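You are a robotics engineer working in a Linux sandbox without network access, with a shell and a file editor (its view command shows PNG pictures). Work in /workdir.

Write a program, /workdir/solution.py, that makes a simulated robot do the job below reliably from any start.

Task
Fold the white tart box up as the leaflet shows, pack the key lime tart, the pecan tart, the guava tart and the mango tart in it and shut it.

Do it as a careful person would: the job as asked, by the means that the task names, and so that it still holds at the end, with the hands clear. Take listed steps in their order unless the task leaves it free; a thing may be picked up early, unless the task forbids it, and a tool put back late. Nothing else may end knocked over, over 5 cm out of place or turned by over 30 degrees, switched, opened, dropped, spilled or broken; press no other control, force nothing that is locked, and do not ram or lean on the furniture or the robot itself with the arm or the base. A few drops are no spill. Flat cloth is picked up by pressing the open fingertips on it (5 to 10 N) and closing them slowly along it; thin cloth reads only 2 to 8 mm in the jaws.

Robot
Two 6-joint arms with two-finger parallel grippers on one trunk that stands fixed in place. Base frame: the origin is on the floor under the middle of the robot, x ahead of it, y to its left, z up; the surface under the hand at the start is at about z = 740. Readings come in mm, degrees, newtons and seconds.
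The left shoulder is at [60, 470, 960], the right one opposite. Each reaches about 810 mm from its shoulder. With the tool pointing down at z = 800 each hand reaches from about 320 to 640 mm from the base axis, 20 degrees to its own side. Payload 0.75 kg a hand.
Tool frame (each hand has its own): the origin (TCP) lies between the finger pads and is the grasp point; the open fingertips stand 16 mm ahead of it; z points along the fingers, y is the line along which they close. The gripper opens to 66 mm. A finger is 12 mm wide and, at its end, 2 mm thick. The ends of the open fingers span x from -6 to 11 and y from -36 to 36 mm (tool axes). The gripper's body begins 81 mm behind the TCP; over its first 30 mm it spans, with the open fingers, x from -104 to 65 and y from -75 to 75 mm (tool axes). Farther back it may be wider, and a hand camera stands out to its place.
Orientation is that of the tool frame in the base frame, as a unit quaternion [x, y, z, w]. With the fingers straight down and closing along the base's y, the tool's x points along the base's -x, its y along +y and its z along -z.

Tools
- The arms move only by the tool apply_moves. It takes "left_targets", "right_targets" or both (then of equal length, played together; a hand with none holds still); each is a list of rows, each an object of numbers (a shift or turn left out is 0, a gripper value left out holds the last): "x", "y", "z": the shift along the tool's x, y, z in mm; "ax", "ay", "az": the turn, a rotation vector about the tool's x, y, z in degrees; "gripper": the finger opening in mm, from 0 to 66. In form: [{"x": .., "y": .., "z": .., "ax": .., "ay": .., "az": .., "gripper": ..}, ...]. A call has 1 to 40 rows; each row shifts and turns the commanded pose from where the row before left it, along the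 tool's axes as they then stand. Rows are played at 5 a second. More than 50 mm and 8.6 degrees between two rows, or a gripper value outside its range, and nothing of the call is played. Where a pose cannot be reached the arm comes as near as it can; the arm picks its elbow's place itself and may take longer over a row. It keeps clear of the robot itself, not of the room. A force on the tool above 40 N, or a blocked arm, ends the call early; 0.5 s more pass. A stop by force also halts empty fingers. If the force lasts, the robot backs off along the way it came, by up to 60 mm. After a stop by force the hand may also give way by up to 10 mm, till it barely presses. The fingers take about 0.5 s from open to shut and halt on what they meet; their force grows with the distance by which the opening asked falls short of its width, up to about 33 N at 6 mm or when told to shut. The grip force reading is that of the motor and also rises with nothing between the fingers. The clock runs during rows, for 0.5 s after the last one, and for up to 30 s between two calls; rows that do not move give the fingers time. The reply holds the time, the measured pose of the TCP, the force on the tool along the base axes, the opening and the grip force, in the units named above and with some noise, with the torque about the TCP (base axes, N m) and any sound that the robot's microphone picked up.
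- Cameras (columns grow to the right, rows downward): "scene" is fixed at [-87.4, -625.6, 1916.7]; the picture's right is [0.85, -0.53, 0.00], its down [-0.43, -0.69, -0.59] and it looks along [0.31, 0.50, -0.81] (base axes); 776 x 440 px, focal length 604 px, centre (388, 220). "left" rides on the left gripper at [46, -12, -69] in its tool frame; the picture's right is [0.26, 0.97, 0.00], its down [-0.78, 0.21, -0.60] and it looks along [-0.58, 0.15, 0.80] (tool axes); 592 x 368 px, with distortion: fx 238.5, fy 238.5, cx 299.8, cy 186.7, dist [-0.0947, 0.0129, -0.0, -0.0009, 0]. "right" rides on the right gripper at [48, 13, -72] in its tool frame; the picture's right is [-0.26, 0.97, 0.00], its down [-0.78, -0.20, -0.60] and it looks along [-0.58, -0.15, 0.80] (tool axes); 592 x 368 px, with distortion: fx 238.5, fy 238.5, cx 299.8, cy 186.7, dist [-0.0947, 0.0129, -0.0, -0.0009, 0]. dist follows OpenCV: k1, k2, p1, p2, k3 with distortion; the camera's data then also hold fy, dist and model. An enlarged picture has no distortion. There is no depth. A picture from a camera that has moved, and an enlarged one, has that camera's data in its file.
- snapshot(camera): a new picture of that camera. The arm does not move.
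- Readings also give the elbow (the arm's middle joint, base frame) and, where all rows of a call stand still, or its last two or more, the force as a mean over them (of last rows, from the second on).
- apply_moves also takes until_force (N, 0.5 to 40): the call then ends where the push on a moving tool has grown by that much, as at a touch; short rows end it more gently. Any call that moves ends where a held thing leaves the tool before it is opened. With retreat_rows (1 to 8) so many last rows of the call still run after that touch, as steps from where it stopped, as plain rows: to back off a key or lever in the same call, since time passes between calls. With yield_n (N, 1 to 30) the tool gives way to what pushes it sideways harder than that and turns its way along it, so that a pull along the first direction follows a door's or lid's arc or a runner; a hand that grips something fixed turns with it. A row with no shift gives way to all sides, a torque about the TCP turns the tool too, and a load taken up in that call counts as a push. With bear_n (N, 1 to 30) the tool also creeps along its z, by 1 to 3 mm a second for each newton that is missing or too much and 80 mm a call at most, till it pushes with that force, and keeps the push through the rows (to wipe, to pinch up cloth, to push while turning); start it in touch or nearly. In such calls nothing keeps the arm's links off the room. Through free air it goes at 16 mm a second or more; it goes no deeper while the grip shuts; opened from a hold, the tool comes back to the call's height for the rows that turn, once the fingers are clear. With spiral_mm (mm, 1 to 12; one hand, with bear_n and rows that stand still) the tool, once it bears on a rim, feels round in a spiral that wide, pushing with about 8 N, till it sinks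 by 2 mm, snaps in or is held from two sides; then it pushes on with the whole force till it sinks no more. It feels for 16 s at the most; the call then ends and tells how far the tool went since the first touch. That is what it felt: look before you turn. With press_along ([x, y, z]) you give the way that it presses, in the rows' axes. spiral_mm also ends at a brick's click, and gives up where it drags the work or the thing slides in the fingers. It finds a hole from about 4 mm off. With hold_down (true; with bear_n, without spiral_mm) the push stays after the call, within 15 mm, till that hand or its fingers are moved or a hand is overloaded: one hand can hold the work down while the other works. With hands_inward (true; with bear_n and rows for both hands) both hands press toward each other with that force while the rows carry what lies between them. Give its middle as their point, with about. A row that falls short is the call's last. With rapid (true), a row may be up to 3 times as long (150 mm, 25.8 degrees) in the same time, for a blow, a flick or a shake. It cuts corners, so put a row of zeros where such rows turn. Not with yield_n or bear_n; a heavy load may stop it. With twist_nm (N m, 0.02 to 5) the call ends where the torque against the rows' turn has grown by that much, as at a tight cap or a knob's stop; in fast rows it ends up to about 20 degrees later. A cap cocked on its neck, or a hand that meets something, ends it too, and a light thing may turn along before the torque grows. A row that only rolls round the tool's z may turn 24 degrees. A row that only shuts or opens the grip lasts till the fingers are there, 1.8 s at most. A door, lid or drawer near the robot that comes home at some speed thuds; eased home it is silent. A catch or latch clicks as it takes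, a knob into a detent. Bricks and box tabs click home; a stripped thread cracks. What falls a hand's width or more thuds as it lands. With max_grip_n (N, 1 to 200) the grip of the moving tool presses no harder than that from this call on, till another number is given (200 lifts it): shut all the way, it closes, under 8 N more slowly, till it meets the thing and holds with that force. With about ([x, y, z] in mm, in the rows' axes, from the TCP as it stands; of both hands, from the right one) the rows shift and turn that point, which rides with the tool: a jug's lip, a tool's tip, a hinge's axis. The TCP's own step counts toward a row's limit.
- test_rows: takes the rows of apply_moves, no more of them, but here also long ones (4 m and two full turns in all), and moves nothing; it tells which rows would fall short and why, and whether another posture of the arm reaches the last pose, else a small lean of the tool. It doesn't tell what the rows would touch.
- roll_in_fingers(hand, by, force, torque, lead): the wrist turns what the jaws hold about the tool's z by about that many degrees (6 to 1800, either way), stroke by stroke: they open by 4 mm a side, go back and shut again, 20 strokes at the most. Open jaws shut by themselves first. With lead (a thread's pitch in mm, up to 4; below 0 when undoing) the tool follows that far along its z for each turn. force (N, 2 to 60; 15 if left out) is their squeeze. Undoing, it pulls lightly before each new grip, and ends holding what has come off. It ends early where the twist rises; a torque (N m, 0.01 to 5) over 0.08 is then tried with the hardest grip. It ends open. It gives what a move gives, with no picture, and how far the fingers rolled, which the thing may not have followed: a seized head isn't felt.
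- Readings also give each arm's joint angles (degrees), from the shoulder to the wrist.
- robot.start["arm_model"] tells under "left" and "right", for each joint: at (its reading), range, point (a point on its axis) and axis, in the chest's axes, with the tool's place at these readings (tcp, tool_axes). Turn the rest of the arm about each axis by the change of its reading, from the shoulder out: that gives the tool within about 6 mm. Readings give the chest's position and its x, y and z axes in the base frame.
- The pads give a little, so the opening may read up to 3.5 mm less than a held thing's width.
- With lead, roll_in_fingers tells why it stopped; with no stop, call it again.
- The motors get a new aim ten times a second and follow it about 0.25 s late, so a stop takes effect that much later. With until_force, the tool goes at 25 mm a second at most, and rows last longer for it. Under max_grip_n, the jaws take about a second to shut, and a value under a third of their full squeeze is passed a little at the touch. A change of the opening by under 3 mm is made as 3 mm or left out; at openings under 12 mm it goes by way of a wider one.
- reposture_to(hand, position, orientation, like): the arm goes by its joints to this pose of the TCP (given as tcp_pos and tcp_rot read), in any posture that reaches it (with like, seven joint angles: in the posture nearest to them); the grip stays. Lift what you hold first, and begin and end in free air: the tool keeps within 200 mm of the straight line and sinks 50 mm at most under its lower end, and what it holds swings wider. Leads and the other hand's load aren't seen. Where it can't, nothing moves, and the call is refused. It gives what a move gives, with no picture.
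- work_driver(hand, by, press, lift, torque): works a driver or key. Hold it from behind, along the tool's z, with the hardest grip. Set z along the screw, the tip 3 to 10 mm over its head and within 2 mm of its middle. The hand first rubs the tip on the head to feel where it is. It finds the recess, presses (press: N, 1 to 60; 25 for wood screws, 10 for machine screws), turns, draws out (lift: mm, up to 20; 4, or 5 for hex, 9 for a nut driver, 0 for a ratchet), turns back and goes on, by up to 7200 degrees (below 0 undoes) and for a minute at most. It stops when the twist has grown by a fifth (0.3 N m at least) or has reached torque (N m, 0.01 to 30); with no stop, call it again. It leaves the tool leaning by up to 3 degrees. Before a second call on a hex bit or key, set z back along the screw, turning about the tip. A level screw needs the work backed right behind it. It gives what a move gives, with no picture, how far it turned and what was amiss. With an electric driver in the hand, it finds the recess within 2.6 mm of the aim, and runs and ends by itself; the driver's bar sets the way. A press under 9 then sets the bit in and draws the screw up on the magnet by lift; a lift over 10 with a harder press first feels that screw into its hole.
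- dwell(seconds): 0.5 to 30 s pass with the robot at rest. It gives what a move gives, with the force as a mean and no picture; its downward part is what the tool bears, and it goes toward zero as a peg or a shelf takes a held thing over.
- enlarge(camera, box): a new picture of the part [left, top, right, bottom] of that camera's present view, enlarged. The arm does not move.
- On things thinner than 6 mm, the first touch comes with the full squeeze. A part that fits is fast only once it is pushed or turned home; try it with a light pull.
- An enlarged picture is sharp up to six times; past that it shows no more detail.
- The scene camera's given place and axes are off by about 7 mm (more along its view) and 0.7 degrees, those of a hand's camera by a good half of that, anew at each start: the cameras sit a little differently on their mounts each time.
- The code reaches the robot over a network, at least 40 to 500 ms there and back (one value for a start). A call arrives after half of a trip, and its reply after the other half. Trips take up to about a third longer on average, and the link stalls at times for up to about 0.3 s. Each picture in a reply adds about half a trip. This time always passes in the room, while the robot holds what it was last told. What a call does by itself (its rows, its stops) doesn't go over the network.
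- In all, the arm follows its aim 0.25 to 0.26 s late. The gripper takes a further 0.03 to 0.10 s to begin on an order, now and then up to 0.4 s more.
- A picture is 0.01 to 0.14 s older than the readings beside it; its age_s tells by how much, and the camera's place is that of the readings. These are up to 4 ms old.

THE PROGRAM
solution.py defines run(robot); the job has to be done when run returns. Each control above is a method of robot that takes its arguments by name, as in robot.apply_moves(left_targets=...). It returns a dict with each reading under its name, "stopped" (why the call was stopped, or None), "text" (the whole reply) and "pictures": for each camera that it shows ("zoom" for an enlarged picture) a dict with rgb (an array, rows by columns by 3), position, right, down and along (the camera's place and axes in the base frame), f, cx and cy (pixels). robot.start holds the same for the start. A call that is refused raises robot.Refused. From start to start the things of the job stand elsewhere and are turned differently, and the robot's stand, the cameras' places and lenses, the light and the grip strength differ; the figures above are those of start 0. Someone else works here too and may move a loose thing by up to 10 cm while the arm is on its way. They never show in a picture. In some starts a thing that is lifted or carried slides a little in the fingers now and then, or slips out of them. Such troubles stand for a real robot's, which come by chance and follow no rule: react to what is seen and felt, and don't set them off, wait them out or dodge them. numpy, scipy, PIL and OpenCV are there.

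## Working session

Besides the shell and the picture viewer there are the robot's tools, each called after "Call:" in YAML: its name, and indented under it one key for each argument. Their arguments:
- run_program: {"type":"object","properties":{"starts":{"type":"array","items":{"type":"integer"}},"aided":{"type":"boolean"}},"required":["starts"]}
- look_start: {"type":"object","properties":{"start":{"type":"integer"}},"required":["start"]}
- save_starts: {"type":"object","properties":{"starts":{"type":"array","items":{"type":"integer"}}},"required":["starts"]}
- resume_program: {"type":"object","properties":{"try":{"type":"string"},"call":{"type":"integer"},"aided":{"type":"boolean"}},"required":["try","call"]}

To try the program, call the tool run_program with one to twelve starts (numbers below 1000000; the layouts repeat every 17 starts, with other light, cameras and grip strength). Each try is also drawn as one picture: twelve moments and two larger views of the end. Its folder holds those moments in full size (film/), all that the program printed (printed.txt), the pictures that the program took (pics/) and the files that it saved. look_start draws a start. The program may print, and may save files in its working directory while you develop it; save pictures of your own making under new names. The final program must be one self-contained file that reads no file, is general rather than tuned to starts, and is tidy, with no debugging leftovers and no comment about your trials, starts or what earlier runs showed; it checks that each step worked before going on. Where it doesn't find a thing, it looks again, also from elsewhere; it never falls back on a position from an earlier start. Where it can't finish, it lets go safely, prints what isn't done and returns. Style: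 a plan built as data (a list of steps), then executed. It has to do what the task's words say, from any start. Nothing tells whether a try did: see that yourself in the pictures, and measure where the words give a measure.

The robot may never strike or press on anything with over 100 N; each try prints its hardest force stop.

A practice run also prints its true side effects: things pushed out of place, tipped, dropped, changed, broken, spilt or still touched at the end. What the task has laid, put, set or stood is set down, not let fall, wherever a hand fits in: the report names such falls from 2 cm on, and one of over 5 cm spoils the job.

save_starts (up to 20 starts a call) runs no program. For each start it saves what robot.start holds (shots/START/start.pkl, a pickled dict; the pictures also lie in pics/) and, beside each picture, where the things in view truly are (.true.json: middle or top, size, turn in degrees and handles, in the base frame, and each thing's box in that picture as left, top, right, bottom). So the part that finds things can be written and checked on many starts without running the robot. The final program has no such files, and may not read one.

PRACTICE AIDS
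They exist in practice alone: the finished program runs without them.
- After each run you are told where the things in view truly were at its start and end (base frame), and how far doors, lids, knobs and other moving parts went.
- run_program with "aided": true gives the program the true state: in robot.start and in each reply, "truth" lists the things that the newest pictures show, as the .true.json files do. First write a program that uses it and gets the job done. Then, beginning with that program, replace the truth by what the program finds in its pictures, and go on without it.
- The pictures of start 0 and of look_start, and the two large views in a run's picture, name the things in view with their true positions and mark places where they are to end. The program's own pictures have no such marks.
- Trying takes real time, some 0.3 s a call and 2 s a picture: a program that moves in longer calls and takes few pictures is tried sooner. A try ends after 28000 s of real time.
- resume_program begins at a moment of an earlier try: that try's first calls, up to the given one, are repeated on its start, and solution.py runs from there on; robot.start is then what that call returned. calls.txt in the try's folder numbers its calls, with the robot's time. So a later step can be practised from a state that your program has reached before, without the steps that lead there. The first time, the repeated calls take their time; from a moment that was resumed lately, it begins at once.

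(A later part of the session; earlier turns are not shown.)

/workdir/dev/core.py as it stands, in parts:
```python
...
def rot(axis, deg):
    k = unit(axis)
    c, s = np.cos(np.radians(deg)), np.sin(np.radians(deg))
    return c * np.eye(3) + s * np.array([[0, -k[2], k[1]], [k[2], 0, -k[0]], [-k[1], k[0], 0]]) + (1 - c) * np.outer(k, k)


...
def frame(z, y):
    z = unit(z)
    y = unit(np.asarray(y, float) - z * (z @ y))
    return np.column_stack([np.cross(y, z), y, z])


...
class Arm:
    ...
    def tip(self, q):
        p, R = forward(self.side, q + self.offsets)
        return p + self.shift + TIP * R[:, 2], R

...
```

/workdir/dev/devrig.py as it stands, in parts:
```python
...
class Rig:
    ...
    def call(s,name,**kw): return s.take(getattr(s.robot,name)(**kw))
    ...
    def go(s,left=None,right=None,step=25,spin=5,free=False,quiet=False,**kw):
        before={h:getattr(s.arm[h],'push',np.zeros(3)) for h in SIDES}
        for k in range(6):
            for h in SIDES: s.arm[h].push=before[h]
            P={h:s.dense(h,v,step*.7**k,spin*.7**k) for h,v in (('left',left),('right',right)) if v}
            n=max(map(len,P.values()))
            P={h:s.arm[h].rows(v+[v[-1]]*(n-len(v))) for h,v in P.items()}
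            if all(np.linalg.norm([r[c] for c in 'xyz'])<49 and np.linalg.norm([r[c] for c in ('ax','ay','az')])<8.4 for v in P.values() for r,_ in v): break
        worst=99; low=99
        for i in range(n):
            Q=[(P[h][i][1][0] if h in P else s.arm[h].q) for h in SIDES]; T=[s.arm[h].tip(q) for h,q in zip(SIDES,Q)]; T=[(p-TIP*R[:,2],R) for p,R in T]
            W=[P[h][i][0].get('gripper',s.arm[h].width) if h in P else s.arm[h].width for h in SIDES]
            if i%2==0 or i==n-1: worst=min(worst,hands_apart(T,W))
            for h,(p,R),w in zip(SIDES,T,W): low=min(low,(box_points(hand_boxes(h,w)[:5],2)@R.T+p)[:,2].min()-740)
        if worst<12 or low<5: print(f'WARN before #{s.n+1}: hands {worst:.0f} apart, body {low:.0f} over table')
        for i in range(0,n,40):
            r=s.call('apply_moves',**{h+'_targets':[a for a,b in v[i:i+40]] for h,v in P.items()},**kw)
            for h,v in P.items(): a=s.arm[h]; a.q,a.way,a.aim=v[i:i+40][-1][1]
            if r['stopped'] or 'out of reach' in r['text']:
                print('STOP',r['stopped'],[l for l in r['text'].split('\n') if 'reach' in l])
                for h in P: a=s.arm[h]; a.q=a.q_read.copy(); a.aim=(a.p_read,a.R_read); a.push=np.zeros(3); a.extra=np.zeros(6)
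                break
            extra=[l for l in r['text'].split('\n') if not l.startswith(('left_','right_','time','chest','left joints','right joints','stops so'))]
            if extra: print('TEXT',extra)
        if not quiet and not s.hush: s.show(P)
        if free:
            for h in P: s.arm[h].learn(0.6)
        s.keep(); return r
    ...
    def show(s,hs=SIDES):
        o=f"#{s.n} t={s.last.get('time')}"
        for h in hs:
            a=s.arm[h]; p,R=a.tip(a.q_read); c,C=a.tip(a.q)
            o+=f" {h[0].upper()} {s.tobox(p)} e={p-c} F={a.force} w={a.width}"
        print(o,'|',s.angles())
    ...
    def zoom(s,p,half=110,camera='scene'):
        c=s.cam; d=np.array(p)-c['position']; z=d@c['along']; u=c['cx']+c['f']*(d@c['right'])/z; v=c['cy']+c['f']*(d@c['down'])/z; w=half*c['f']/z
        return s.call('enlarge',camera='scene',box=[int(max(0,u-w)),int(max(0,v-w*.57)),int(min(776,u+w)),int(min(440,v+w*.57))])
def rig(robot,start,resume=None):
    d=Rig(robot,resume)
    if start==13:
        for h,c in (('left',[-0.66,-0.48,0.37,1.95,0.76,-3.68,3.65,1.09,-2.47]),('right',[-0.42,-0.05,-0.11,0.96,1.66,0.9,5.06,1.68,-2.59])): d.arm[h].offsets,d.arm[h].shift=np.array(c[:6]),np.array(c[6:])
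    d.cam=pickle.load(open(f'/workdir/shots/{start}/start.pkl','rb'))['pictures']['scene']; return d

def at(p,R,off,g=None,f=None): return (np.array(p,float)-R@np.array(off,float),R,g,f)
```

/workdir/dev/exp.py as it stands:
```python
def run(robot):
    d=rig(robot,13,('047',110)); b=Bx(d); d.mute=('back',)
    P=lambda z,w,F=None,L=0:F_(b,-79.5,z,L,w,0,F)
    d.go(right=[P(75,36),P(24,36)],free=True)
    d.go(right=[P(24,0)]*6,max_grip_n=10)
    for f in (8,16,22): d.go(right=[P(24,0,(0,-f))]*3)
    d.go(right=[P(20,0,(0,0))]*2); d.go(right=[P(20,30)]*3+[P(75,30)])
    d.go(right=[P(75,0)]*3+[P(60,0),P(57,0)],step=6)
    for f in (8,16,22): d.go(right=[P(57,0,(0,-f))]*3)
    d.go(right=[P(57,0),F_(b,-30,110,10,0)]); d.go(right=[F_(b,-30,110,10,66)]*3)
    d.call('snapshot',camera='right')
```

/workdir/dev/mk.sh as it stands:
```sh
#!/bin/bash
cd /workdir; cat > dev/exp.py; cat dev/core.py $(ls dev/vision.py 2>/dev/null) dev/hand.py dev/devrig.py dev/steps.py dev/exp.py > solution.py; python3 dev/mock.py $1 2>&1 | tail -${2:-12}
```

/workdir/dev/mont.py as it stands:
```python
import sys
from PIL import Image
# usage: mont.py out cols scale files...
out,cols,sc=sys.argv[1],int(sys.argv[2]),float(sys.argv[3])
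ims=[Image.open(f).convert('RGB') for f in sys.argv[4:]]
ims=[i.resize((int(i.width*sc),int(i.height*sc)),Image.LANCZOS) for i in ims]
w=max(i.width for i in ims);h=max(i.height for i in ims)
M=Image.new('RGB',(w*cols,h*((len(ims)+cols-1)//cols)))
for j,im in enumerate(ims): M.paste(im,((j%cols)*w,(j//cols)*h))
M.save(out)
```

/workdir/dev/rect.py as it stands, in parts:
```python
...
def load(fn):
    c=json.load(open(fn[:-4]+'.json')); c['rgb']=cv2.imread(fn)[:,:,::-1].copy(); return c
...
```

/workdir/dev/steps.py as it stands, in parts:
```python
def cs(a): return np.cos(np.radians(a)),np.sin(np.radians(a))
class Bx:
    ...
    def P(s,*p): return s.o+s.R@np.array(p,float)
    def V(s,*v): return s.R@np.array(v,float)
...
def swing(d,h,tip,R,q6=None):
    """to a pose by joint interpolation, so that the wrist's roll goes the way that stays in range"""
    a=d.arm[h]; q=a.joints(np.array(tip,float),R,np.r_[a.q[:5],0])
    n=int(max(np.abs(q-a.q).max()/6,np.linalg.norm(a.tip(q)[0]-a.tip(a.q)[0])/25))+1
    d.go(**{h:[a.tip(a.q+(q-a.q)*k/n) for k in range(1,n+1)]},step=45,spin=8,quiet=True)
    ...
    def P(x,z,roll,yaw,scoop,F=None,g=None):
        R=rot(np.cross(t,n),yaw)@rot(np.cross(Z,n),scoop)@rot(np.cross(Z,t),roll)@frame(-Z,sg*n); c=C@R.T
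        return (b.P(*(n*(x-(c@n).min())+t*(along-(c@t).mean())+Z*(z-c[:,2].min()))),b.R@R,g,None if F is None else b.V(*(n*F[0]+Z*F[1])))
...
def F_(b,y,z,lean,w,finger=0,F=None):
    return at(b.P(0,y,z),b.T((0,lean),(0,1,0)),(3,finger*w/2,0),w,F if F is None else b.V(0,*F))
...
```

Call:
resume_program:
  try: "047_start13"
  call: 110
  aided: true

```text
start 13: the program ran to its end; ended at 327 s after 14 calls; force stops 0; side effects: none; picture: runs/048_start13/film.png
truly, at the start (base frame, mm): white tart box middle [410.0, 72.0, 741.0], turned -7.0 degrees; key lime tart middle [544.0, -239.0, 754.0], turned 113.0 degrees; white tart box inside top [410.0, 74.0, 743.0], turned -7.0 degrees; pecan tart middle [511.0, -164.0, 754.0], turned 138.0 degrees; guava tart middle [469.0, -272.0, 754.0], turned 163.0 degrees; mango tart middle [436.0, -196.0, 754.0], turned -172.0 degrees; small baking tin middle [490.0, -218.0, 744.0], turned 113.0 degrees; white tart box left side middle [292.0, 87.0, 741.0], turned to 0.0 degrees (shut 90.0, open 0.0); white tart box left front ear middle [279.0, -20.0, 741.0], turned to -0.0 degrees (shut 90.0, open 0.0); white tart box left back ear middle [306.0, 194.0, 741.0], turned to 0.0 degrees (shut 90.0, open 0.0); white tart box inner wall middle [389.0, -94.0, 741.0], turned to -0.0 degrees (shut 90.0, open 0.0); white tart box front wall middle [396.0, -35.0, 741.0], turned to -0.0 degrees (shut 90.0, open 0.0); white tart box wall top middle [392.0, -65.0, 741.0], turned to -0.0 degrees (shut 90.0, open 0.0); white tart box back wall middle [423.0, 180.0, 741.0], turned to -0.0 degrees (shut 90.0, open 0.0); white tart box left lid wing middle [330.0, 299.0, 741.0], turned to 0.0 degrees (shut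 90.0, open 0.0); white tart box right front ear middle [513.0, -49.0, 741.0], turned to -0.0 degrees (shut 90.0, open 0.0)
truly, at the end (base frame, mm): white tart box middle [347.0, 44.0, 742.0], turned 1.0 degrees; key lime tart middle [544.0, -239.0, 754.0], turned 113.0 degrees; white tart box inside top [347.0, 45.0, 743.0], turned 1.0 degrees; pecan tart middle [511.0, -164.0, 754.0], turned 138.0 degrees; guava tart middle [469.0, -272.0, 754.0], turned 163.0 degrees; mango tart middle [436.0, -196.0, 754.0], turned -172.0 degrees; white tart box wall top middle [349.0, -35.0, 794.0], turned to 93.7 degrees (shut 90.0, open 0.0); white tart box inner wall middle [348.0, -31.0, 768.0], turned to 85.5 degrees (shut 90.0, open 0.0); white tart box front wall middle [349.0, -38.0, 768.0], turned to 89.5 degrees (shut 90.0, open 0.0); white tart box back wall middle [344.0, 152.0, 742.0], turned to -0.2 degrees (shut 90.0, open 0.0); white tart box right side middle [438.0, 46.0, 768.0], turned to 90.0 degrees (shut 90.0, open 0.0); white tart box lid middle [342.0, 255.0, 741.0], turned to 0.1 degrees (shut 90.0, open 0.0); white tart box right back ear middle [407.0, 124.0, 768.0], turned to 88.3 degrees (shut 90.0, open 0.0); white tart box left side middle [255.0, 42.0, 768.0], turned to 90.0 degrees (shut 90.0, open 0.0); white tart box left back ear middle [283.0, 121.0, 768.0], turned to 88.3 degrees (shut 90.0, open 0.0); white tart box right lid wing middle [449.0, 261.0, 742.0], turned to 0.0 degrees (shut 90.0, open 0.0)
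truly, parts that move: white tart box left side turns from 90 (shut) to 0 (open) degrees: 0 at the start, 0 to 90.1 on the way, 90 at the end; white tart box left front ear turns from 90 (shut) to 0 (open) degrees: -0 at the start, -0 to -0 on the way, -0 at the end; white tart box left back ear turns from 90 (shut) to 0 (open) degrees: 0 at the start, 0 to 88.9 on the way, 88.3 at the end; white tart box inner wall turns from 90 (shut) to 0 (open) degrees: -0 at the start, -0 to 109.2 on the way, 85.5 at the end; white tart box front wall turns from 90 (shut) to 0 (open) degrees: -0 at the start, -0 to 90.5 on the way, 89.5 at the end; white tart box wall top turns from 90 (shut) to 0 (open) degrees: -0 at the start, -0 to 98.3 on the way, 93.7 at the end; white tart box back wall turns from 90 (shut) to 0 (open) degrees: -0 at the start, -0.2 to 3.2 on the way, -0.2 at the end; white tart box left lid wing turns from 90 (shut) to 0 (open) degrees: 0 at the start, 0 to 0 on the way, 0 at the end
#111 t=299.7 R [  4.5 -80.8  23.6] e=[ 1.5 -1.3 -0.4] F=[0.6 3.1 2.6] w=35.8 | box 350,54,1 1 t0 ls=90.0 iw=108.6 fw=89.8 wt=69.8 rs=90.0
#112 t=301.8 R [  2.7 -78.5  21.5] e=[-0.4 -1.7 -2.5] F=[0.2 0.8 1.5] w=11.9 | box 350,51,1 1 t0 ls=90.0 iw=108.8 fw=89.8 wt=69.6 rs=90.0
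#113 t=303.5 R [  2.4 -78.6  20.4] e=[-0.7 -2.3 -3.6] F=[ 0.4 -0.1  9.6] w=8.8 | box 349,51,1 1 t0 ls=90.0 iw=102.0 fw=89.7 wt=78.3 rs=90.0
TEXT ['heard: click, click']
#114 t=305.7 R [  0.4 -78.4  10.3] e=[ -3.7  -5.2 -13.7] F=[ 3.1  6.1 10.9] w=9.0 | box 348,48,1 1 t0 ls=90.0 iw=99.4 fw=89.6 wt=81.0 rs=90.0
#115 t=307.4 R [ -0.6 -78.4   1.5] e=[ -6.6  -8.9 -22.5] F=[ 3.3  6.1 14.6] w=9.0 | box 347,44,0 1 t0 ls=90.0 iw=99.2 fw=89.9 wt=81.2 rs=90.0
#116 t=309.7 R [ -0.8 -78.4   1.9] e=[ -6.3  -8.9 -18.1] F=[-1.  -1.2 -2.3] w=9.0 | box 347,44,1 1 t0 ls=90.0 iw=99.2 fw=89.7 wt=81.2 rs=90.0
#117 t=312.0 R [  5.7 -71.8  75.3] e=[ 0.  -2.   0.3] F=[-1.7 -1.1 -4. ] w=30.0 | box 347,44,1 1 t0 ls=90.0 iw=98.0 fw=89.5 wt=81.1 rs=90.0
#118 t=315.7 R [  6.8 -71.2  58.2] e=[ 1.1 -1.3  1.2] F=[1.5 0.6 2.5] w=0.6 | box 347,44,1 1 t0 ls=90.0 iw=98.0 fw=89.5 wt=81.1 rs=90.0
#119 t=317.4 R [  5.5 -72.7  53.5] e=[-0.2 -3.2 -3.5] F=[ 0.9  1.1 10.9] w=0.3 | box 347,44,1 1 t0 ls=90.0 iw=98.0 fw=89.6 wt=81.1 rs=90.0
#120 t=319.1 R [  5.5 -72.4  52.2] e=[-0.2 -3.1 -4.8] F=[-0.8 -2.9 17.6] w=0.1 | box 347,44,1 1 t0 ls=90.0 iw=88.1 fw=89.5 wt=91.1 rs=90.0
#121 t=320.8 R [  5.6 -72.6  51.6] e=[-0.1 -3.3 -5.4] F=[ 1.9  1.6 25. ] w=0.0 | box 347,44,1 1 t0 ls=90.0 iw=85.5 fw=89.6 wt=94.9 rs=90.0
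#122 t=324.0 R [  5.5 -20.2 110.6] e=[-0.4 -0.3  0.6] F=[-0.5 -0.7 -3.2] w=0.6 | box 347,44,1 1 t0 ls=90.0 iw=85.5 fw=89.5 wt=93.7 rs=90.0
#123 t=326.0 R [  5.3 -19.1 113.4] e=[-0.6  0.8  3.4] F=[ 0.4  0.7 -3.5] w=65.9 | box 347,44,1 1 t0 ls=90.0 iw=85.5 fw=89.5 wt=93.7 rs=90.0
```

```bash
cd /workdir; cat dev/vision.py; cat dev/mock.py; cat dev/last.sh
```

```text
# ---------------------------------------------------------------- the box

CARD = 3.


def _both(half):
    return half + [(-x, y) for x, y in half[::-1]]


def _panels():
    """name: (parent, a point on the crease, its axis, outline), all in the flat blank's axes: x across, y toward the lid."""
    P = {'base': (None, None, None, _both([(91.4, -83.2), (91.4, 79.8)])),
         'front': ('base', (0, -83.2), -X, _both([(92.6, -136.2), (92.6, -83.2)])),
         'rim': ('front', (0, -136.2), -X, _both([(88.4, -143.1), (88.4, -136.2)])),
         'inner': ('rim', (0, -143.1), -X, _both([(32.8, -192.7), (34.8, -195.6), (65.8, -195.6), (67.8, -192.7),
                                                 (85.6, -192.7), (88.4, -143.1)])),
         'back': ('base', (0, 79.8), X, _both([(91.2, 79.8), (91.2, 132.9)])),
         'lid': ('back', (0, 132.9), X, _both([(87.3, 132.9), (87.3, 286)])),
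         'flap': ('lid', (0, 286), X, _both([(82, 286), (70.3, 331.2)]))}
    for s, tag in ((1, '+'), (-1, '-')):
        def own(points):
            return [(s * x, y) for x, y in points[::s]]
        P['side' + tag] = ('base', (s * 91.4, 0), -s * Y, own([(91.4, -80.2), (144.2, -80.2), (144.2, 76.6), (91.4, 76.6)]))
        P['front ear' + tag] = ('side' + tag, (0, -80), -X, own([(94.7, -138.7), (132, -138.7), (142, -119), (142, -80), (94.7, -80)]))
        P['back ear' + tag] = ('side' + tag, (0, 76.4), X, own([(94.7, 76.4), (142, 76.4), (142, 116.7), (132.3, 136.7), (94.7, 136.7)]))
        P['wing' + tag] = ('lid', (s * 86.8, 0), -s * Y, own([(86.8, 139.3), (97.7, 142.6), (104.5, 147.5), (114, 159), (122.3, 172),
                                                            (131.1, 188.4), (131.1, 262), (86.8, 278.8)]))
    return P


PANELS = _panels()


def fold(angles):
    """For each panel, the turn and shift that take it from the flat blank to where it is at these crease angles."""
    out = {}
    for name, (parent, point, axis, _) in PANELS.items():
        if parent is None:
            out[name] = np.eye(3), np.zeros(3)
        else:
            R, t = out[parent]
            Q, c = rot(axis, angles.get(name, 0.)), np.r_[point, CARD / 2]
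            out[name] = R @ Q, t + R @ (c - Q @ c)
    return out


def _rim_samples(spacing=4.):
    """Points along the cut edges of the blank: panel, place and outward direction."""
    outlines = {n: np.array(p[3], np.float32) for n, p in PANELS.items()}
    out = []
    for name, poly in outlines.items():
        for a, b in zip(poly, np.roll(poly, -1, 0)):
            length = np.linalg.norm(b - a)
            normal = np.array([b[1] - a[1], a[0] - b[0]]) / length
            count = int(length / spacing)
            for k in range(count):
                p = a + (b - a) * (k + 0.5) / count
                probe = tuple(map(float, p + normal))
                if all(cv2.pointPolygonTest(o, probe, False) < 0 for o in outlines.values()):
                    gap = all(cv2.pointPolygonTest(o, tuple(map(float, p + 6 * normal)), False) < 0 for o in outlines.values())
                    out.append((name, np.r_[p, 0], np.r_[normal, 0], gap))
    return [np.array(c) for c in zip(*out)]


RIM_PANEL, RIM_POINT, RIM_NORMAL, RIM_OPEN = _rim_samples()


class View:
    """A picture with its camera."""

    def __init__(self, picture):
        self.rgb = np.asarray(picture['rgb'], np.float32)
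        self.p = np.array(picture['position'], float)
        self.R = turn(rotvec(np.column_stack([picture[k] for k in ('right', 'down', 'along')])))
        self.f = np.array([picture['f'], picture.get('fy', picture['f'])], float)
        self.c = np.array([picture['cx'], picture['cy']], float) - 0.5
        self.dist = np.array(picture.get('dist', np.zeros(5)), float)

    def pixels(self, local):
        z = np.maximum(local[..., 2], 1e-3)
        x, y = local[..., 0] / z, local[..., 1] / z
        k1, k2, p1, p2, k3 = self.dist
        r = np.minimum(x * x + y * y, 6.)
        return np.stack([x * k + 2 * p1 * x * y + p2 * (r + 2 * x * x), y * k + p1 * (r + 2 * y * y) + 2 * p2 * x * y], -1) * self.f + self.c

    def project(self, points):
        return self.pixels((points - self.p) @ self.R)

    def rays(self, uv):
        uv = np.asarray(uv, float)
        guess = (uv - self.c) / self.f
        for _ in range(12):
            local = np.concatenate([guess, np.ones(guess.shape[:-1] + (1,))], -1)
            guess = guess + (uv - self.pixels(local)) / self.f
        return local @ self.R.T

    def on_level(self, uv, z):
        d = self.rays(uv)
        return self.p + d * ((z - self.p[2]) / d[..., 2])[..., None]

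    def inside(self, uv, margin=2):
        h, w = self.rgb.shape[:2]
        return (uv[..., 0] > margin) & (uv[..., 1] > margin) & (uv[..., 0] < w - 1 - margin) & (uv[..., 1] < h - 1 - margin)

    def sample(self, uv, image=None):
        uv = np.clip(uv, -9999, 9999).astype(np.float32)
        return cv2.remap(self.rgb if image is None else image, uv[..., 0], uv[..., 1], cv2.INTER_LINEAR, borderMode=cv2.BORDER_REPLICATE)
import sys,pickle,json,os,re,runpy,glob
import numpy as np
os.makedirs('/tmp/mock',exist_ok=True); os.chdir('/tmp/mock')
src=open('/workdir/solution.py').read()
G=runpy.run_path('/workdir/solution.py')
m=re.search(r'rig\(robot,(\d+)(?:,\((\S+),(\d+)\))?\)',src.split('def run')[-1]); st=int(m.group(1))
class Mock:
    class Refused(Exception): pass
    def __init__(s):
        s.start=pickle.load(open(f'/workdir/shots/{st}/start.pkl','rb')); T={}
        for c in ('scene','left','right'):
            for t in json.load(open(f'/workdir/shots/{st}/pics/000_{c}.true.json'))['things']: T[t['name']]=t
        s.start['truth']=list(T.values()); s.arm={h:G['Arm'](h,s.start) for h in G['SIDES']}; s.t=0
        if m.group(2):
            a,T=pickle.loads(pickle.load(open(glob.glob(f'/workdir/runs/{eval(m.group(2))}_*/states.pkl')[0],'rb'))[int(m.group(3))])
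            for h in s.arm: s.arm[h].__dict__.update(a[h])
            s.start=s.reply()
    def reply(s):
        r=dict(stopped=None,text='',time=round(s.t,1),pictures={})
        for h,a in s.arm.items():
            p,R=G['forward'](h,a.q); r[h+'_tcp_pos']=p; r[h+'_tcp_rot']=G['Rotation'].from_matrix(R).as_quat(); r[h+'_joint angles']=np.insert(a.q,2,0); r[h+'_width']=a.grip; r[h+'_force']=[0,0,0]; r[h+'_moment']=[0,0,0]
        return r
    def apply_moves(s,left_targets=None,right_targets=None,**kw):
        for h,rows in (('left',left_targets),('right',right_targets)):
            a=s.arm[h]
            for r in rows or []:
                d=np.array([r.get(k,0) for k in 'xyz']); v=np.array([r.get(k,0) for k in('ax','ay','az')])
                assert np.linalg.norm(d)<=50 and np.linalg.norm(v)<=8.6,(h,d,v)
                a.aim=(a.aim[0]+a.aim[1]@d,a.aim[1]@G['turn'](v)); a.grip=r.get('gripper',a.grip)
                c=G['inverse'](h,*a.aim,a.q); assert c is not None,(h,'aim out of reach',a.aim[0])
                a.q=np.clip(a.q,c-G['lead'](h,c,np.ones(6)),c-G['lead'](h,c,-np.ones(6)))
        s.t+=0.2*len(left_targets or right_targets)+0.8
        return s.reply()
    def __getattr__(s,n): return lambda **kw: s.reply()
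import io,contextlib
b=io.StringIO(); R=Mock()
with contextlib.redirect_stdout(b if len(sys.argv)<2 else sys.stdout): G['run'](R)
print('\n'.join(l for l in b.getvalue().split('\n') if l.startswith('WARN')))
print('mock ok',round(R.t),'s')
#!/bin/bash
rm -f /tmp/a.png; cd /workdir; d=$(ls -d runs/* | tail -1); echo $d; [ -n "$3" ] && cat $d/printed.txt | cut -c1-260
f=$(ls $d/pics/*.png | grep -v /000_ | tail -${1:-6}); [ -n "$f" ] && python3 dev/mont.py /tmp/a.png ${4:-2} ${2:-0.7} $f; echo $f | sed "s#$d/pics/##g"
```

```bash
cd /workdir; cat >> dev/steps.py <<'E'
def rimpress(d,forces=(8,14,19)):
    b=Bx(d); P=lambda z,w,F=None,L=0:F_(b,-79.5,z,L,w,0,F)
    d.go(right=[P(78,0)]*3+[P(66,0)],free=True,quiet=True)
    d.go(right=[P(57,0)],step=4,quiet=True)
    for f in forces: d.go(right=[P(57,0,(0,-f))]*2)
    d.go(right=[P(57,0),P(78,0)],step=8)
def grab_front(d,down=8):
    b=Bx(d); P=lambda z,w,F=None,L=0:F_(b,-80,z,L,w,0,F)
    d.go(right=[P(78,40)]*3+[P(32,40)],free=True,quiet=True)
    d.go(right=[P(32,0)]*5+[P(32,0,(0,-down))],max_grip_n=200)
def backwall(d,tilt=12):
    b=Bx(d); d.mute=(); p,R=d.arm['right'].tip(d.arm['right'].q); piv=b.P(0,-84.7,0)
    def T(a,f=3): Q=rot(b.V(1,0,0),a); return (piv+Q@(p-piv),Q@R,None,(0,0,-f))
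    def arc(a,r=232,lean=45): c,n=cs(a); return at(b.P(0,79.8+r*c+2*n,1.5+r*n-2*c),b.T((0,-lean),(0,1,0)),(3,0,0),0)
    swing(d,'left',b.P(0,365,60),arc(0)[1])
    d.go(right=[T(tilt)],spin=3)
    d.go(left=[(b.P(0,350,15),None,0),arc(3)],free=True)
    d.go(left=[arc(10),arc(20),arc(25)],right=[T(0,10)],step=10,spin=1.5)
    d.go(left=[arc(a,r) for a,r in ((35,228),(45,222),(55,210),(65,195),(75,180),(85,170),(91,165))],step=10)
    d.call('dwell',seconds=4); d.show()
    d.go(left=[arc(a,r) for a,r in ((80,175),(65,195),(55,210),(45,225),(40,240),(38,270))],step=12)
E
dev/mk.sh <<'E'
def run(robot):
    d=rig(robot,13,('047',110)); b=Bx(d); d.mute=('back',)
    rimpress(d); grab_front(d); backwall(d)
    d.zoom(b.P(0,100,60),260)
E
```

```text
mock ok 35 s
```

Call:
resume_program:
  try: "047_start13"
  call: 110
  aided: true

```text
start 13: the program ran to its end; ended at 340 s after 16 calls; force stops 0; side effects: tart box front is still touched; tart box inner is still touched; picture: runs/049_start13/film.png
truly, at the start (base frame, mm): white tart box middle [410.0, 72.0, 741.0], turned -7.0 degrees; key lime tart middle [544.0, -239.0, 754.0], turned 113.0 degrees; white tart box inside top [410.0, 74.0, 743.0], turned -7.0 degrees; pecan tart middle [511.0, -164.0, 754.0], turned 138.0 degrees; guava tart middle [469.0, -272.0, 754.0], turned 163.0 degrees; mango tart middle [436.0, -196.0, 754.0], turned -172.0 degrees; small baking tin middle [490.0, -218.0, 744.0], turned 113.0 degrees; white tart box left side middle [292.0, 87.0, 741.0], turned to 0.0 degrees (shut 90.0, open 0.0); white tart box left front ear middle [279.0, -20.0, 741.0], turned to -0.0 degrees (shut 90.0, open 0.0); white tart box left back ear middle [306.0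, 194.0, 741.0], turned to 0.0 degrees (shut 90.0, open 0.0); white tart box inner wall middle [389.0, -94.0, 741.0], turned to -0.0 degrees (shut 90.0, open 0.0); white tart box front wall middle [396.0, -35.0, 741.0], turned to -0.0 degrees (shut 90.0, open 0.0); white tart box wall top middle [392.0, -65.0, 741.0], turned to -0.0 degrees (shut 90.0, open 0.0); white tart box back wall middle [423.0, 180.0, 741.0], turned to -0.0 degrees (shut 90.0, open 0.0); white tart box left lid wing middle [330.0, 299.0, 741.0], turned to 0.0 degrees (shut 90.0, open 0.0); white tart box right front ear middle [513.0, -49.0, 741.0], turned to -0.0 degrees (shut 90.0, open 0.0)
truly, at the end (base frame, mm): white tart box middle [348.0, 51.0, 741.0], turned 2.0 degrees; key lime tart middle [544.0, -239.0, 754.0], turned 113.0 degrees; white tart box inside top [348.0, 53.0, 743.0], turned 2.0 degrees; pecan tart middle [511.0, -164.0, 754.0], turned 138.0 degrees; guava tart middle [469.0, -272.0, 754.0], turned 163.0 degrees; mango tart middle [436.0, -196.0, 754.0], turned -172.0 degrees; white tart box wall top middle [350.0, -27.0, 796.0], turned to 72.2 degrees (shut 90.0, open 0.0); white tart box inner wall middle [350.0, -24.0, 770.0], turned to 108.0 degrees (shut 90.0, open 0.0); white tart box front wall middle [350.0, -30.0, 768.0], turned to 90.4 degrees (shut 90.0, open 0.0); white tart box lid flap middle [341.0, 307.0, 888.0], turned to 1.4 degrees (shut 90.0, open 0.0); white tart box right front ear middle [412.0, -26.0, 768.0], turned to 89.9 degrees (shut 90.0, open 0.0); white tart box right side middle [439.0, 53.0, 768.0], turned to 90.0 degrees (shut 90.0, open 0.0); white tart box left side middle [256.0, 49.0, 768.0], turned to 90.0 degrees (shut 90.0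, open 0.0); white tart box lid middle [343.0, 233.0, 823.0], turned to 6.0 degrees (shut 90.0, open 0.0); white tart box right back ear middle [408.0, 131.0, 768.0], turned to 89.0 degrees (shut 90.0, open 0.0); white tart box left back ear middle [284.0, 128.0, 768.0], turned to 89.0 degrees (shut 90.0, open 0.0)
truly, parts that move: white tart box left side turns from 90 (shut) to 0 (open) degrees: 0 at the start, 0 to 90 on the way, 90 at the end; white tart box left front ear turns from 90 (shut) to 0 (open) degrees: -0 at the start, -0 to -0 on the way, -0 at the end; white tart box left back ear turns from 90 (shut) to 0 (open) degrees: 0 at the start, 0 to 89 on the way, 89 at the end; white tart box inner wall turns from 90 (shut) to 0 (open) degrees: -0 at the start, -0 to 109.8 on the way, 108 at the end; white tart box front wall turns from 90 (shut) to 0 (open) degrees: -0 at the start, -0 to 90.4 on the way, 90.4 at the end; white tart box wall top turns from 90 (shut) to 0 (open) degrees: -0 at the start, -0 to 72.2 on the way, 72.2 at the end; white tart box back wall turns from 90 (shut) to 0 (open) degrees: -0 at the start, -0.1 to -0 on the way, -0 at the end; white tart box left lid wing turns from 90 (shut) to 0 (open) degrees: 0 at the start, 0 to 0.2 on the way, 0.2 at the end
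#113 t=302.8 R [  3.  -82.9  52.7] e=[ 0.  -3.2 -4.3] F=[-0.1 -0.1 13.4] w=0.0 | box 350,54,1 1 t0 ls=90.0 iw=108.5 fw=89.8 wt=69.7 rfe=89.6 rs=90.0
#114 t=304.4 R [  3.  -83.   52.7] e=[ 0.  -3.3 -4.3] F=[-1.7 -2.8 18.4] w=0.0 | box 350,54,1 1 t0 ls=90.0 iw=108.5 fw=89.8 wt=69.7 rfe=89.6 rs=90.0
#115 t=306.0 R [  3.1 -83.   52.5] e=[ 0.1 -3.3 -4.5] F=[ 2.2  2.6 27.7] w=0.0 | box 350,54,1 1 t0 ls=90.0 iw=108.3 fw=89.8 wt=69.8 rfe=89.6 rs=90.0
#116 t=308.6 R [  3.4 -81.7  78. ] e=[ 0.5 -1.9 -0. ] F=[-1.  -1.5 -4. ] w=0.0 | box 350,54,1 1 t0 ls=90.0 iw=108.1 fw=89.8 wt=69.8 rfe=89.6 rs=90.0
#118 t=312.9 R [  3.5 -78.3  30.5] e=[ 0.9 -1.8 -1.5] F=[-3.8 -6.7 13.3] w=8.3 | box 350,51,0 1 t0 ls=90.0 iw=109.8 fw=90.0 wt=70.3 rfe=89.6 rs=90.0
#120 t=318.0 R [  3.4 -83.1  30.9] e=[ 0.3 -1.  -2.2] F=[ 6.4  7.3 -2. ] w=8.3 | box 349,49,16 1 t11 ls=90.0 lbe=88.3 iw=109.7 fw=90.0 wt=70.4 rfe=89.6 rbe=88.4 lid=-0.6 rs=90.0
#121 t=319.7 L [  4.  312.   10.8] e=[ 0.2 -0.8 -0.8] F=[3.2 2.1 1.7] w=0.1 | box 349,49,16 1 t11 ls=90.0 iw=109.7 fw=90.0 wt=70.4 rfe=89.6 lid=-0.6 rs=90.0
#122 t=322.8 L [  6.4 291.5  95.7] e=[-0.2  0.4 -2. ] F=[-0.8  0.6 -5.4] w=0.1 R [  3.7 -78.   30.7] e=[-0.7 -1.7 -1.3] F=[-4.1 -9.5 14.6] w=8.3 | box 348,51,1 1 t0 ls=90.0 iw=108.3 fw=90.4 wt=71.9 rfe=89.9 lid=13.9 rs=90.0 lf=2.6
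#123 t=329.2 L [  3.3  79.8 163.2] e=[-1.9  1.  -3.3] F=[-5.4  5.6  0.5] w=0.1 | box 348,51,0 1 t0 ls=90.0 iw=108.2 fw=90.4 wt=71.9 rfe=89.9 lid=17.4 rs=90.0 lf=1.4
#124 t=334.1 L [  4.7  78.1 164. ] e=[-0.4 -0.7 -2.5] F=[-3.7  4.2  1.2] w=0.1 R [  4.  -77.9  30.6] e=[-0.6 -1.3 -1.4] F=[-3.3 -7.4 15.1] w=8.3 | box 348,51,0 1 t0 ls=90.0 iw=108.1 fw=90.4 wt=72.0 rfe=89.9 lid=15.9 rs=90.0 lf=1.4
#125 t=339.4 L [  2.9 293.6 162.6] e=[-2.4 -0.1 -3.5] F=[-0.5 -1.2 -5.2] w=0.1 | box 348,51,0 2 t0 ls=90.0 lbe=89.0 iw=108.0 fw=90.4 wt=72.1 rfe=89.9 rbe=89.0 lid=6.0 rs=90.0 lf=1.4
```

```bash
cd /workdir; dev/last.sh 1 1.0 "" 1; python3 - <<'E'
import pickle
st=pickle.load(open('/workdir/runs/049_start13/states.pkl','rb'))
for n in (122,123,124,125,126):
    a,T=pickle.loads(st[n]); print(n,{k:(t.get('now'),t['n']) for k,t in T.items() if k in('back wall','lid','lid flap','left lid wing')})
print(T['lid']); print(T['back wall']); print(T['key lime tart'])
E
```

```text
runs/049_start13
170_zoom.png
122 {'back wall': (-0.0, 118), 'left lid wing': (0.2, 122), 'lid': (13.9, 122), 'lid flap': (2.6, 122)}
123 {'back wall': (-0.0, 118), 'left lid wing': (0.2, 123), 'lid': (17.4, 123), 'lid flap': (1.4, 123)}
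124 {'back wall': (-0.0, 118), 'left lid wing': (0.2, 124), 'lid': (15.9, 124), 'lid flap': (1.4, 124)}
125 {'back wall': (-0.0, 118), 'left lid wing': (0.2, 124), 'lid': (6.0, 125), 'lid flap': (1.4, 125)}
126 {'back wall': (-0.0, 118), 'left lid wing': (0.2, 124), 'lid': (6.0, 126), 'lid flap': (1.4, 126)}
{'name': 'white tart box lid', 'centre': [343.0, 233.0, 823.0], 'moves': 'turns', 'axis': [1.0, 0.03, 0.0], 'pivot': [345.0, 176.0, 772.0], 'now': 6.0, 'shut_open': [90.0, 0.0], 'n': 126}
{'name': 'white tart box back wall', 'centre': [347.0, 159.0, 742.0], 'moves': 'turns', 'axis': [1.0, 0.02, 0.0], 'pivot': [348.0, 132.0, 742.0], 'now': -0.0, 'shut_open': [90.0, 0.0], 'n': 118}
{'name': 'key lime tart', 'centre': [544.0, -239.0, 754.0], 'size': [51.0, 50.0, 20.0], 'yaw': 113.0, 'tilt': 0, 'foot_top_z': [744.0, 764.0], 'n': 126}
```

View /tmp/a.png

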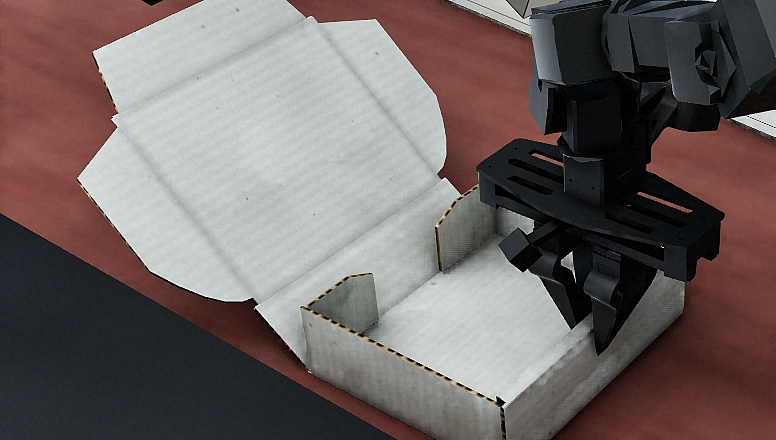

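```bash
cd /workdir; cat >> dev/steps.py <<'E'
def click(d):
    b=Bx(d); P=lambda z,w,F=None,L=0:F_(b,-79.5,z,L,w,0,F)
    d.go(right=[P(75,36),P(34,36)],free=True,quiet=True)
    d.go(right=[P(34,0)]*6,max_grip_n=10,quiet=True)
    d.go(right=[P(34,0,(0,-8))]*2+[P(24,0,(0,-12)),P(14,0,(0,-12))],step=3)
    d.go(right=[P(14,0,(0,0))]*2+[P(14,30)]*3+[P(80,30)],quiet=True)
def rimpress(d,forces=(8,14,18)):
    b=Bx(d); R=b.T((0,0),(-1,0,0)); P=lambda z,F=None:at(b.P(0,-78,z),R,(3,0,0),66,F)
    swing(d,'right',*P(85)[:2])
    d.go(right=[P(80),P(66)],free=True,quiet=True)
    d.go(right=[P(57)],step=4,quiet=True)
    for f in forces: d.go(right=[P(57,(0,0,-f))]*2)
    d.go(right=[P(57),P(85)],step=8)
def grab_front(d,down=8):
    b=Bx(d); P=lambda z,w,F=None,L=0:F_(b,-80,z,L,w,0,F)
    swing(d,'right',*P(85,40)[:2])
    d.go(right=[P(78,40)]*2+[P(32,40)],free=True,quiet=True)
    d.go(right=[P(32,0)]*5+[P(32,0,(0,-down))],max_grip_n=200)
def backwall(d,tilt=12):
    b=Bx(d); d.mute=('ear','side'); p,R=d.arm['right'].tip(d.arm['right'].q); piv=b.P(0,-84.7,0)
    def T(a,f=3): Q=rot(b.V(1,0,0),a); return (piv+Q@(p-piv),Q@R,None,(0,0,-f))
    def arc(a,r=232,lean=45,f=0): c,n=cs(a); return at(b.P(0,79.8+r*c+2*n,1.5+r*n-2*c),b.T((0,-lean),(0,1,0)),(3,0,0),0,b.V(0,-f*n,f*c))
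    swing(d,'left',b.P(0,365,60),arc(0)[1])
    d.go(right=[T(tilt)],spin=3)
    d.go(left=[(b.P(0,350,15),None,0),arc(3)],free=True)
    d.go(left=[arc(10),arc(20),arc(25)],right=[T(0,10)],step=10,spin=1.5)
    d.go(left=[arc(a,r) for a,r in ((35,220),(45,200),(55,165),(65,120),(75,80),(85,55))]+[arc(90,48,45,6)],step=10)
    d.call('dwell',seconds=4); d.show()
    d.go(left=[arc(a,r) for a,r in ((80,60),(65,110),(55,165),(45,200),(35,240),(30,270))],step=12)
class Lid:
    def __init__(s,d):
        b=Bx(d); t=d.T['lid']; q=b.R.T@(np.array(t['pivot'])-b.o); s.a=np.degrees(np.arctan2(q[2]-1.5,q[1]-79.8)); s.b=t['now']; s.box=b
        if type(d.robot).__name__=='Mock': s.a,s.b=45,4
        s.set(s.a,s.b); print('lid',s.a,s.b)
    def set(s,a,be):
        b=s.box; c,n=cs(a); s.O=b.P(0,79.8+53.1*c,1.5+53.1*n); c,n=cs(a+be); s.u=b.V(0,c,n); s.n=b.V(0,-n,c); s.x=b.V(1,0,0)
def wing_twist(d,s,top=110):
    L=Lid(d); e=s*L.x
    def pose(t,y=247,g=None):
        c,n=cs(t); r=e*c+L.n*n
        return at(L.O+86.8*e+(y-132.9)*L.u+30*r,frame(-L.u,np.cross(-L.u,r)),(3,0,0),g)
    swing(d,'left',*pose(0,310)[:2]); d.go(left=[pose(0,300,60),pose(0)],free=True)
    d.go(left=[pose(0,247,0)]*4,max_grip_n=200)
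    d.go(left=[pose(t) for t in np.linspace(0,top,18)[1:]],spin=7)
    d.call('dwell',seconds=2); d.show(['left'])
    d.go(left=[pose(t) for t in np.linspace(top,65,8)[1:]]+[pose(65,247,24)]*3+[pose(65,300,24),pose(65,345,24)],spin=7)
def wing_squeeze(d,s,top=158,t0=50):
    L=Lid(d); e=s*L.x
    def pose(t,y=246,r=27,h=6.):
        half=(180-t)/2; c,n=cs(t+half); mid=e*c+L.n*n; c,n=cs(half)
        w=2*((r*c+h)*n/c+1.5/c)
        return at(L.O+86.8*e+(y-132.9)*L.u+r*c*mid,frame(-L.u,np.cross(-L.u,-mid)),(3,0,0),min(w,66))
    swing(d,'left',*pose(t0,350)[:2]); d.go(left=[pose(t0,345),pose(t0)],free=True)
    d.go(left=[pose(t) for t in np.arange(t0+10,top-5,10)]+[pose(top)]*3,spin=7)
    d.call('dwell',seconds=4); d.show(['left'])
    d.go(left=[pose(t) for t in (140,120,100,80,70)]+[pose(70,345)],spin=7)
E
dev/mk.sh v 60 <<'E'
def run(robot):
    d=rig(robot,13,('047',110)); b=Bx(d); d.mute=('back',)
    click(d); rimpress(d); grab_front(d); backwall(d)
    d.zoom(b.P(0,100,60),260)
    for s in (1,-1):
        wing_twist(d,s); print(d.arm['left'].q)
        d.zoom(b.P(0,100,60),260)
        wing_squeeze(d,s); print(d.arm['left'].q)
        d.zoom(b.P(0,100,60),260)
E
```

```text
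TEXT ['']
TEXT ['']
TEXT ['']
#118 t=17.6 R [ -3.7 -80.3  42.8] e=[ -3.6  -5.4 -14.2] F=[0. 0. 0.] w=66.0 | box 350,54,1 1 t0 
TEXT ['']
#119 t=19.0 R [ -6.5 -84.6  32.4] e=[ -6.3  -9.7 -24.6] F=[0. 0. 0.] w=66.0 | box 350,54,1 1 t0 
TEXT ['']
#120 t=20.2 R [ -8.5 -87.5  25.5] e=[ -8.2 -12.7 -31.5] F=[0. 0. 0.] w=66.0 | box 350,54,1 1 t0 
TEXT ['']
#121 t=22.8 R [ -0.1 -74.9  85.1] e=[-0.1  0.1  0.1] F=[0. 0. 0.] w=66.0 | box 350,54,1 1 t0 
TEXT ['']
TEXT ['']
TEXT ['']
#124 t=30.4 R [ -1.1 -85.8  18.1] e=[ -3.9  -5.9 -13.9] F=[0. 0. 0.] w=0.0 | box 350,54,1 1 t0 
TEXT ['']
TEXT ['']
#126 t=35.0 R [  1.4 -89.2  27.1] e=[-1.5 -2.5 -5.2] F=[0. 0. 0.] w=0.0 | box 350,54,1 1 t0 
TEXT ['']
#127 t=36.6 L [  3.  311.6  11.7] e=[0. 0. 0.] F=[0. 0. 0.] w=0.0 | box 350,54,1 1 t0 
TEXT ['']
#128 t=39.6 L [  3.  290.9  97.7] e=[-0. -0.  0.] F=[0. 0. 0.] w=0.0 R [ -2.  -87.5  14.6] e=[ -4.9  -7.6 -17.4] F=[0. 0. 0.] w=0.0 | box 350,54,1 1 t0 
TEXT ['']
#129 t=46.6 L [ 0.6 75.9 52.9] e=[-2.3 -6.   3.4] F=[0. 0. 0.] w=0.0 | box 350,54,1 1 t0 
#130 t=46.6 L [ 0.6 75.9 52.9] e=[-2.3 -6.   3.4] F=[0. 0. 0.] w=0.0 R [ -2.  -87.5  14.6] e=[ -4.9  -7.6 -17.4] F=[0. 0. 0.] w=0.0 | box 350,54,1 1 t0 
TEXT ['']
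#131 t=52.4 L [  3.  314.6 134.7] e=[-0. -0. -0.] F=[0. 0. 0.] w=0.0 | box 350,54,1 1 t0 
lid 45 4
TEXT ['']
TEXT ['']
#134 t=61.8 L [113.8 192.2 125.2] e=[-0. -0. -0.] F=[0. 0. 0.] w=60.0 | box 350,54,1 1 t0 
TEXT ['']
#135 t=63.4 L [113.8 192.2 125.2] e=[-0. -0. -0.] F=[0. 0. 0.] w=0.0 | box 350,54,1 1 t0 
TEXT ['']
#136 t=71.0 L [ 77.6 173.1 141.9] e=[-0.   0.   0.1] F=[0. 0. 0.] w=0.0 | box 350,54,1 1 t0 
#137 t=71.0 L [ 77.6 173.1 141.9] e=[-0.   0.   0.1] F=[0. 0. 0.] w=0.0 | box 350,54,1 1 t0 
TEXT ['']
#138 t=74.8 L [ 98.2 238.  215.3] e=[-0.   0.   0.1] F=[0. 0. 0.] w=24.0 | box 350,54,1 1 t0 
[  5.8   9.4 105.7  43.   66.7 106.1]
lid 45 4
TEXT ['']
TEXT ['']
#141 t=85.2 L [ 80.7 181.7 133. ] e=[-0. -0. -0.] F=[0. 0. 0.] w=66.0 | box 350,54,1 1 t0 
Traceback (most recent call last):
  File "/workdir/dev/mock.py", line 37, in <module>
    with contextlib.redirect_stdout(b if len(sys.argv)<2 else sys.stdout): G['run'](R)
                                                                           ~~~~~~~~^^^
  File "/workdir/solution.py", line 696, in run
    wing_squeeze(d,s); print(d.arm['left'].q)
    ~~~~~~~~~~~~^^^^^
  File "/workdir/solution.py", line 686, in wing_squeeze
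    d.go(left=[pose(t) for t in np.arange(t0+10,top-5,10)]+[pose(top)]*3,spin=7)
    ~~~~^^^^^^^^^^^^^^^^^^^^^^^^^^^^^^^^^^^^^^^^^^^^^^^^^^^^^^^^^^^^^^^^^^^^^^^^
  File "/workdir/solution.py", line 348, in go
    P={h:s.arm[h].rows(v+[v[-1]]*(n-len(v))) for h,v in P.items()}
         ~~~~~~~~~~~~~^^^^^^^^^^^^^^^^^^^^^^
  File "/workdir/solution.py", line 154, in rows
    new = self.joints(tip, Q, q)
  File "/workdir/solution.py", line 147, in joints
    raise Unreachable(f'{self.side} hand cannot reach {np.round(tip)} {q}')
<run_path>.Unreachable: left hand cannot reach [406. 241. 871.] [  15.3   14.   118.3   53.2   49.5 -178.4]
```

```bash
cd /workdir; sed -i 's/frame(-L.u,np.cross(-L.u,-mid))/frame(-L.u,np.cross(-L.u,s*mid))/' dev/steps.py; sed -i "s/if extra: print/if any(extra): print/" dev/devrig.py; dev/mk.sh v 22 < <(cat dev/exp.py)
```

```text
[  5.8   9.4 105.7  43.   66.7 106.1]
lid 45 4
#141 t=79.2 L [ 83.2 185.8 129.4] e=[-0. -0. -0.] F=[0. 0. 0.] w=66.0 | box 350,54,1 1 t0 
#142 t=82.6 L [ 63.7 188.2 127.4] e=[-0.   0.   0.1] F=[0. 0. 0.] w=15.692399544851684 | box 350,54,1 1 t0 
#143 t=82.6 L [ 63.7 188.2 127.4] e=[-0.   0.   0.1] F=[0. 0. 0.] w=15.692399544851684 | box 350,54,1 1 t0 
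#144 t=86.0 L [ 79.6 248.8 205.9] e=[-0.   0.   0.1] F=[0. 0. 0.] w=66.0 | box 350,54,1 1 t0 
[  4.4   6.9 111.1  43.6  65.5  42.9]
lid 45 4
#147 t=90.4 L [-113.8  192.2  125.2] e=[ 0. -0.  0.] F=[0. 0. 0.] w=60.0 | box 350,54,1 1 t0 
#148 t=92.0 L [-113.8  192.2  125.2] e=[ 0. -0.  0.] F=[0. 0. 0.] w=0.0 | box 350,54,1 1 t0 
#149 t=96.2 L [-77.6 173.1 141.8] e=[-0.  0. -0.] F=[0. 0. 0.] w=0.0 | box 350,54,1 1 t0 
#150 t=96.2 L [-77.6 173.1 141.8] e=[-0.  0. -0.] F=[0. 0. 0.] w=0.0 | box 350,54,1 1 t0 
#151 t=100.0 L [-98.2 238.  215.2] e=[-0.  0.  0.] F=[0. 0. 0.] w=24.0 | box 350,54,1 1 t0 
[ 12.5 -26.9 143.4  44.4  61.3  59.6]
lid 45 4
#154 t=107.2 L [-80.7 181.7 133. ] e=[ 0. -0.  0.] F=[0. 0. 0.] w=66.0 | box 350,54,1 1 t0 
#155 t=110.6 L [-57.7 187.2 128.2] e=[ 0.2 -0.1  0.1] F=[0. 0. 0.] w=15.692399544851684 | box 350,54,1 1 t0 
#156 t=110.6 L [-57.7 187.2 128.2] e=[ 0.2 -0.1  0.1] F=[0. 0. 0.] w=15.692399544851684 | box 350,54,1 1 t0 
#157 t=114.0 L [-76.2 245.1 209.1] e=[-0.  0.  0.] F=[0. 0. 0.] w=66.0 | box 350,54,1 1 t0 
[  9.2 -21.8 141.   44.9  61.6 -64.9]

mock ok 114 s
```

```bash
cd /workdir; cat >> dev/steps.py <<'E'
def wing_squeeze(d,s,top=158,t0=60):
    L=Lid(d); e=s*L.x
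    def pose(t,y=246,back=0,r=27,h=6.):
        half=(180-t)/2; c,n=cs(t+half); mid=e*c+L.n*n; c,n=cs(half)
        m=min(r*c,(33-1.5/c)*c/n-h); w=2*((m+h)*n/c+1.5/c)
        return at(L.O+86.8*e+(y-132.9)*L.u+(m-back)*mid,frame(-L.u,np.cross(-L.u,s*mid)),(3,0,0),min(w,66))
    swing(d,'left',*pose(t0,350,10)[:2]); d.go(left=[pose(t0,345,10),pose(t0,246,10)],free=True)
    d.go(left=[pose(t) for t in np.arange(t0,top-5,10)]+[pose(top)]*3,spin=7,step=6)
    d.call('dwell',seconds=4); d.show(['left'])
    d.go(left=[pose(t) for t in (140,120,100,80,70)]+[pose(70,246,5),pose(70,345,5)],spin=7)
E
dev/mk.sh < <(cat dev/exp.py)
```

```text
Traceback (most recent call last):
  File "/workdir/dev/mock.py", line 6, in <module>
    m=re.search(r'rig\(robot,(\d+)(?:,\((\S+),(\d+)\))?\)',src.split('def run')[-1]); st=int(m.group(1))
                                                                                             ^^^^^^^
AttributeError: 'NoneType' object has no attribute 'group'
```

```bash
cd /workdir; dev/mk.sh <<'E'
def run(robot):
    d=rig(robot,13,('047',110)); b=Bx(d); d.mute=('back',)
    click(d); rimpress(d); grab_front(d); backwall(d)
    for s in (1,-1):
        wing_twist(d,s)
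        d.zoom(b.P(0,100,60),260)
        wing_squeeze(d,s)
        d.zoom(b.P(0,100,60),260)
E
```

```text
mock ok 115 s
```

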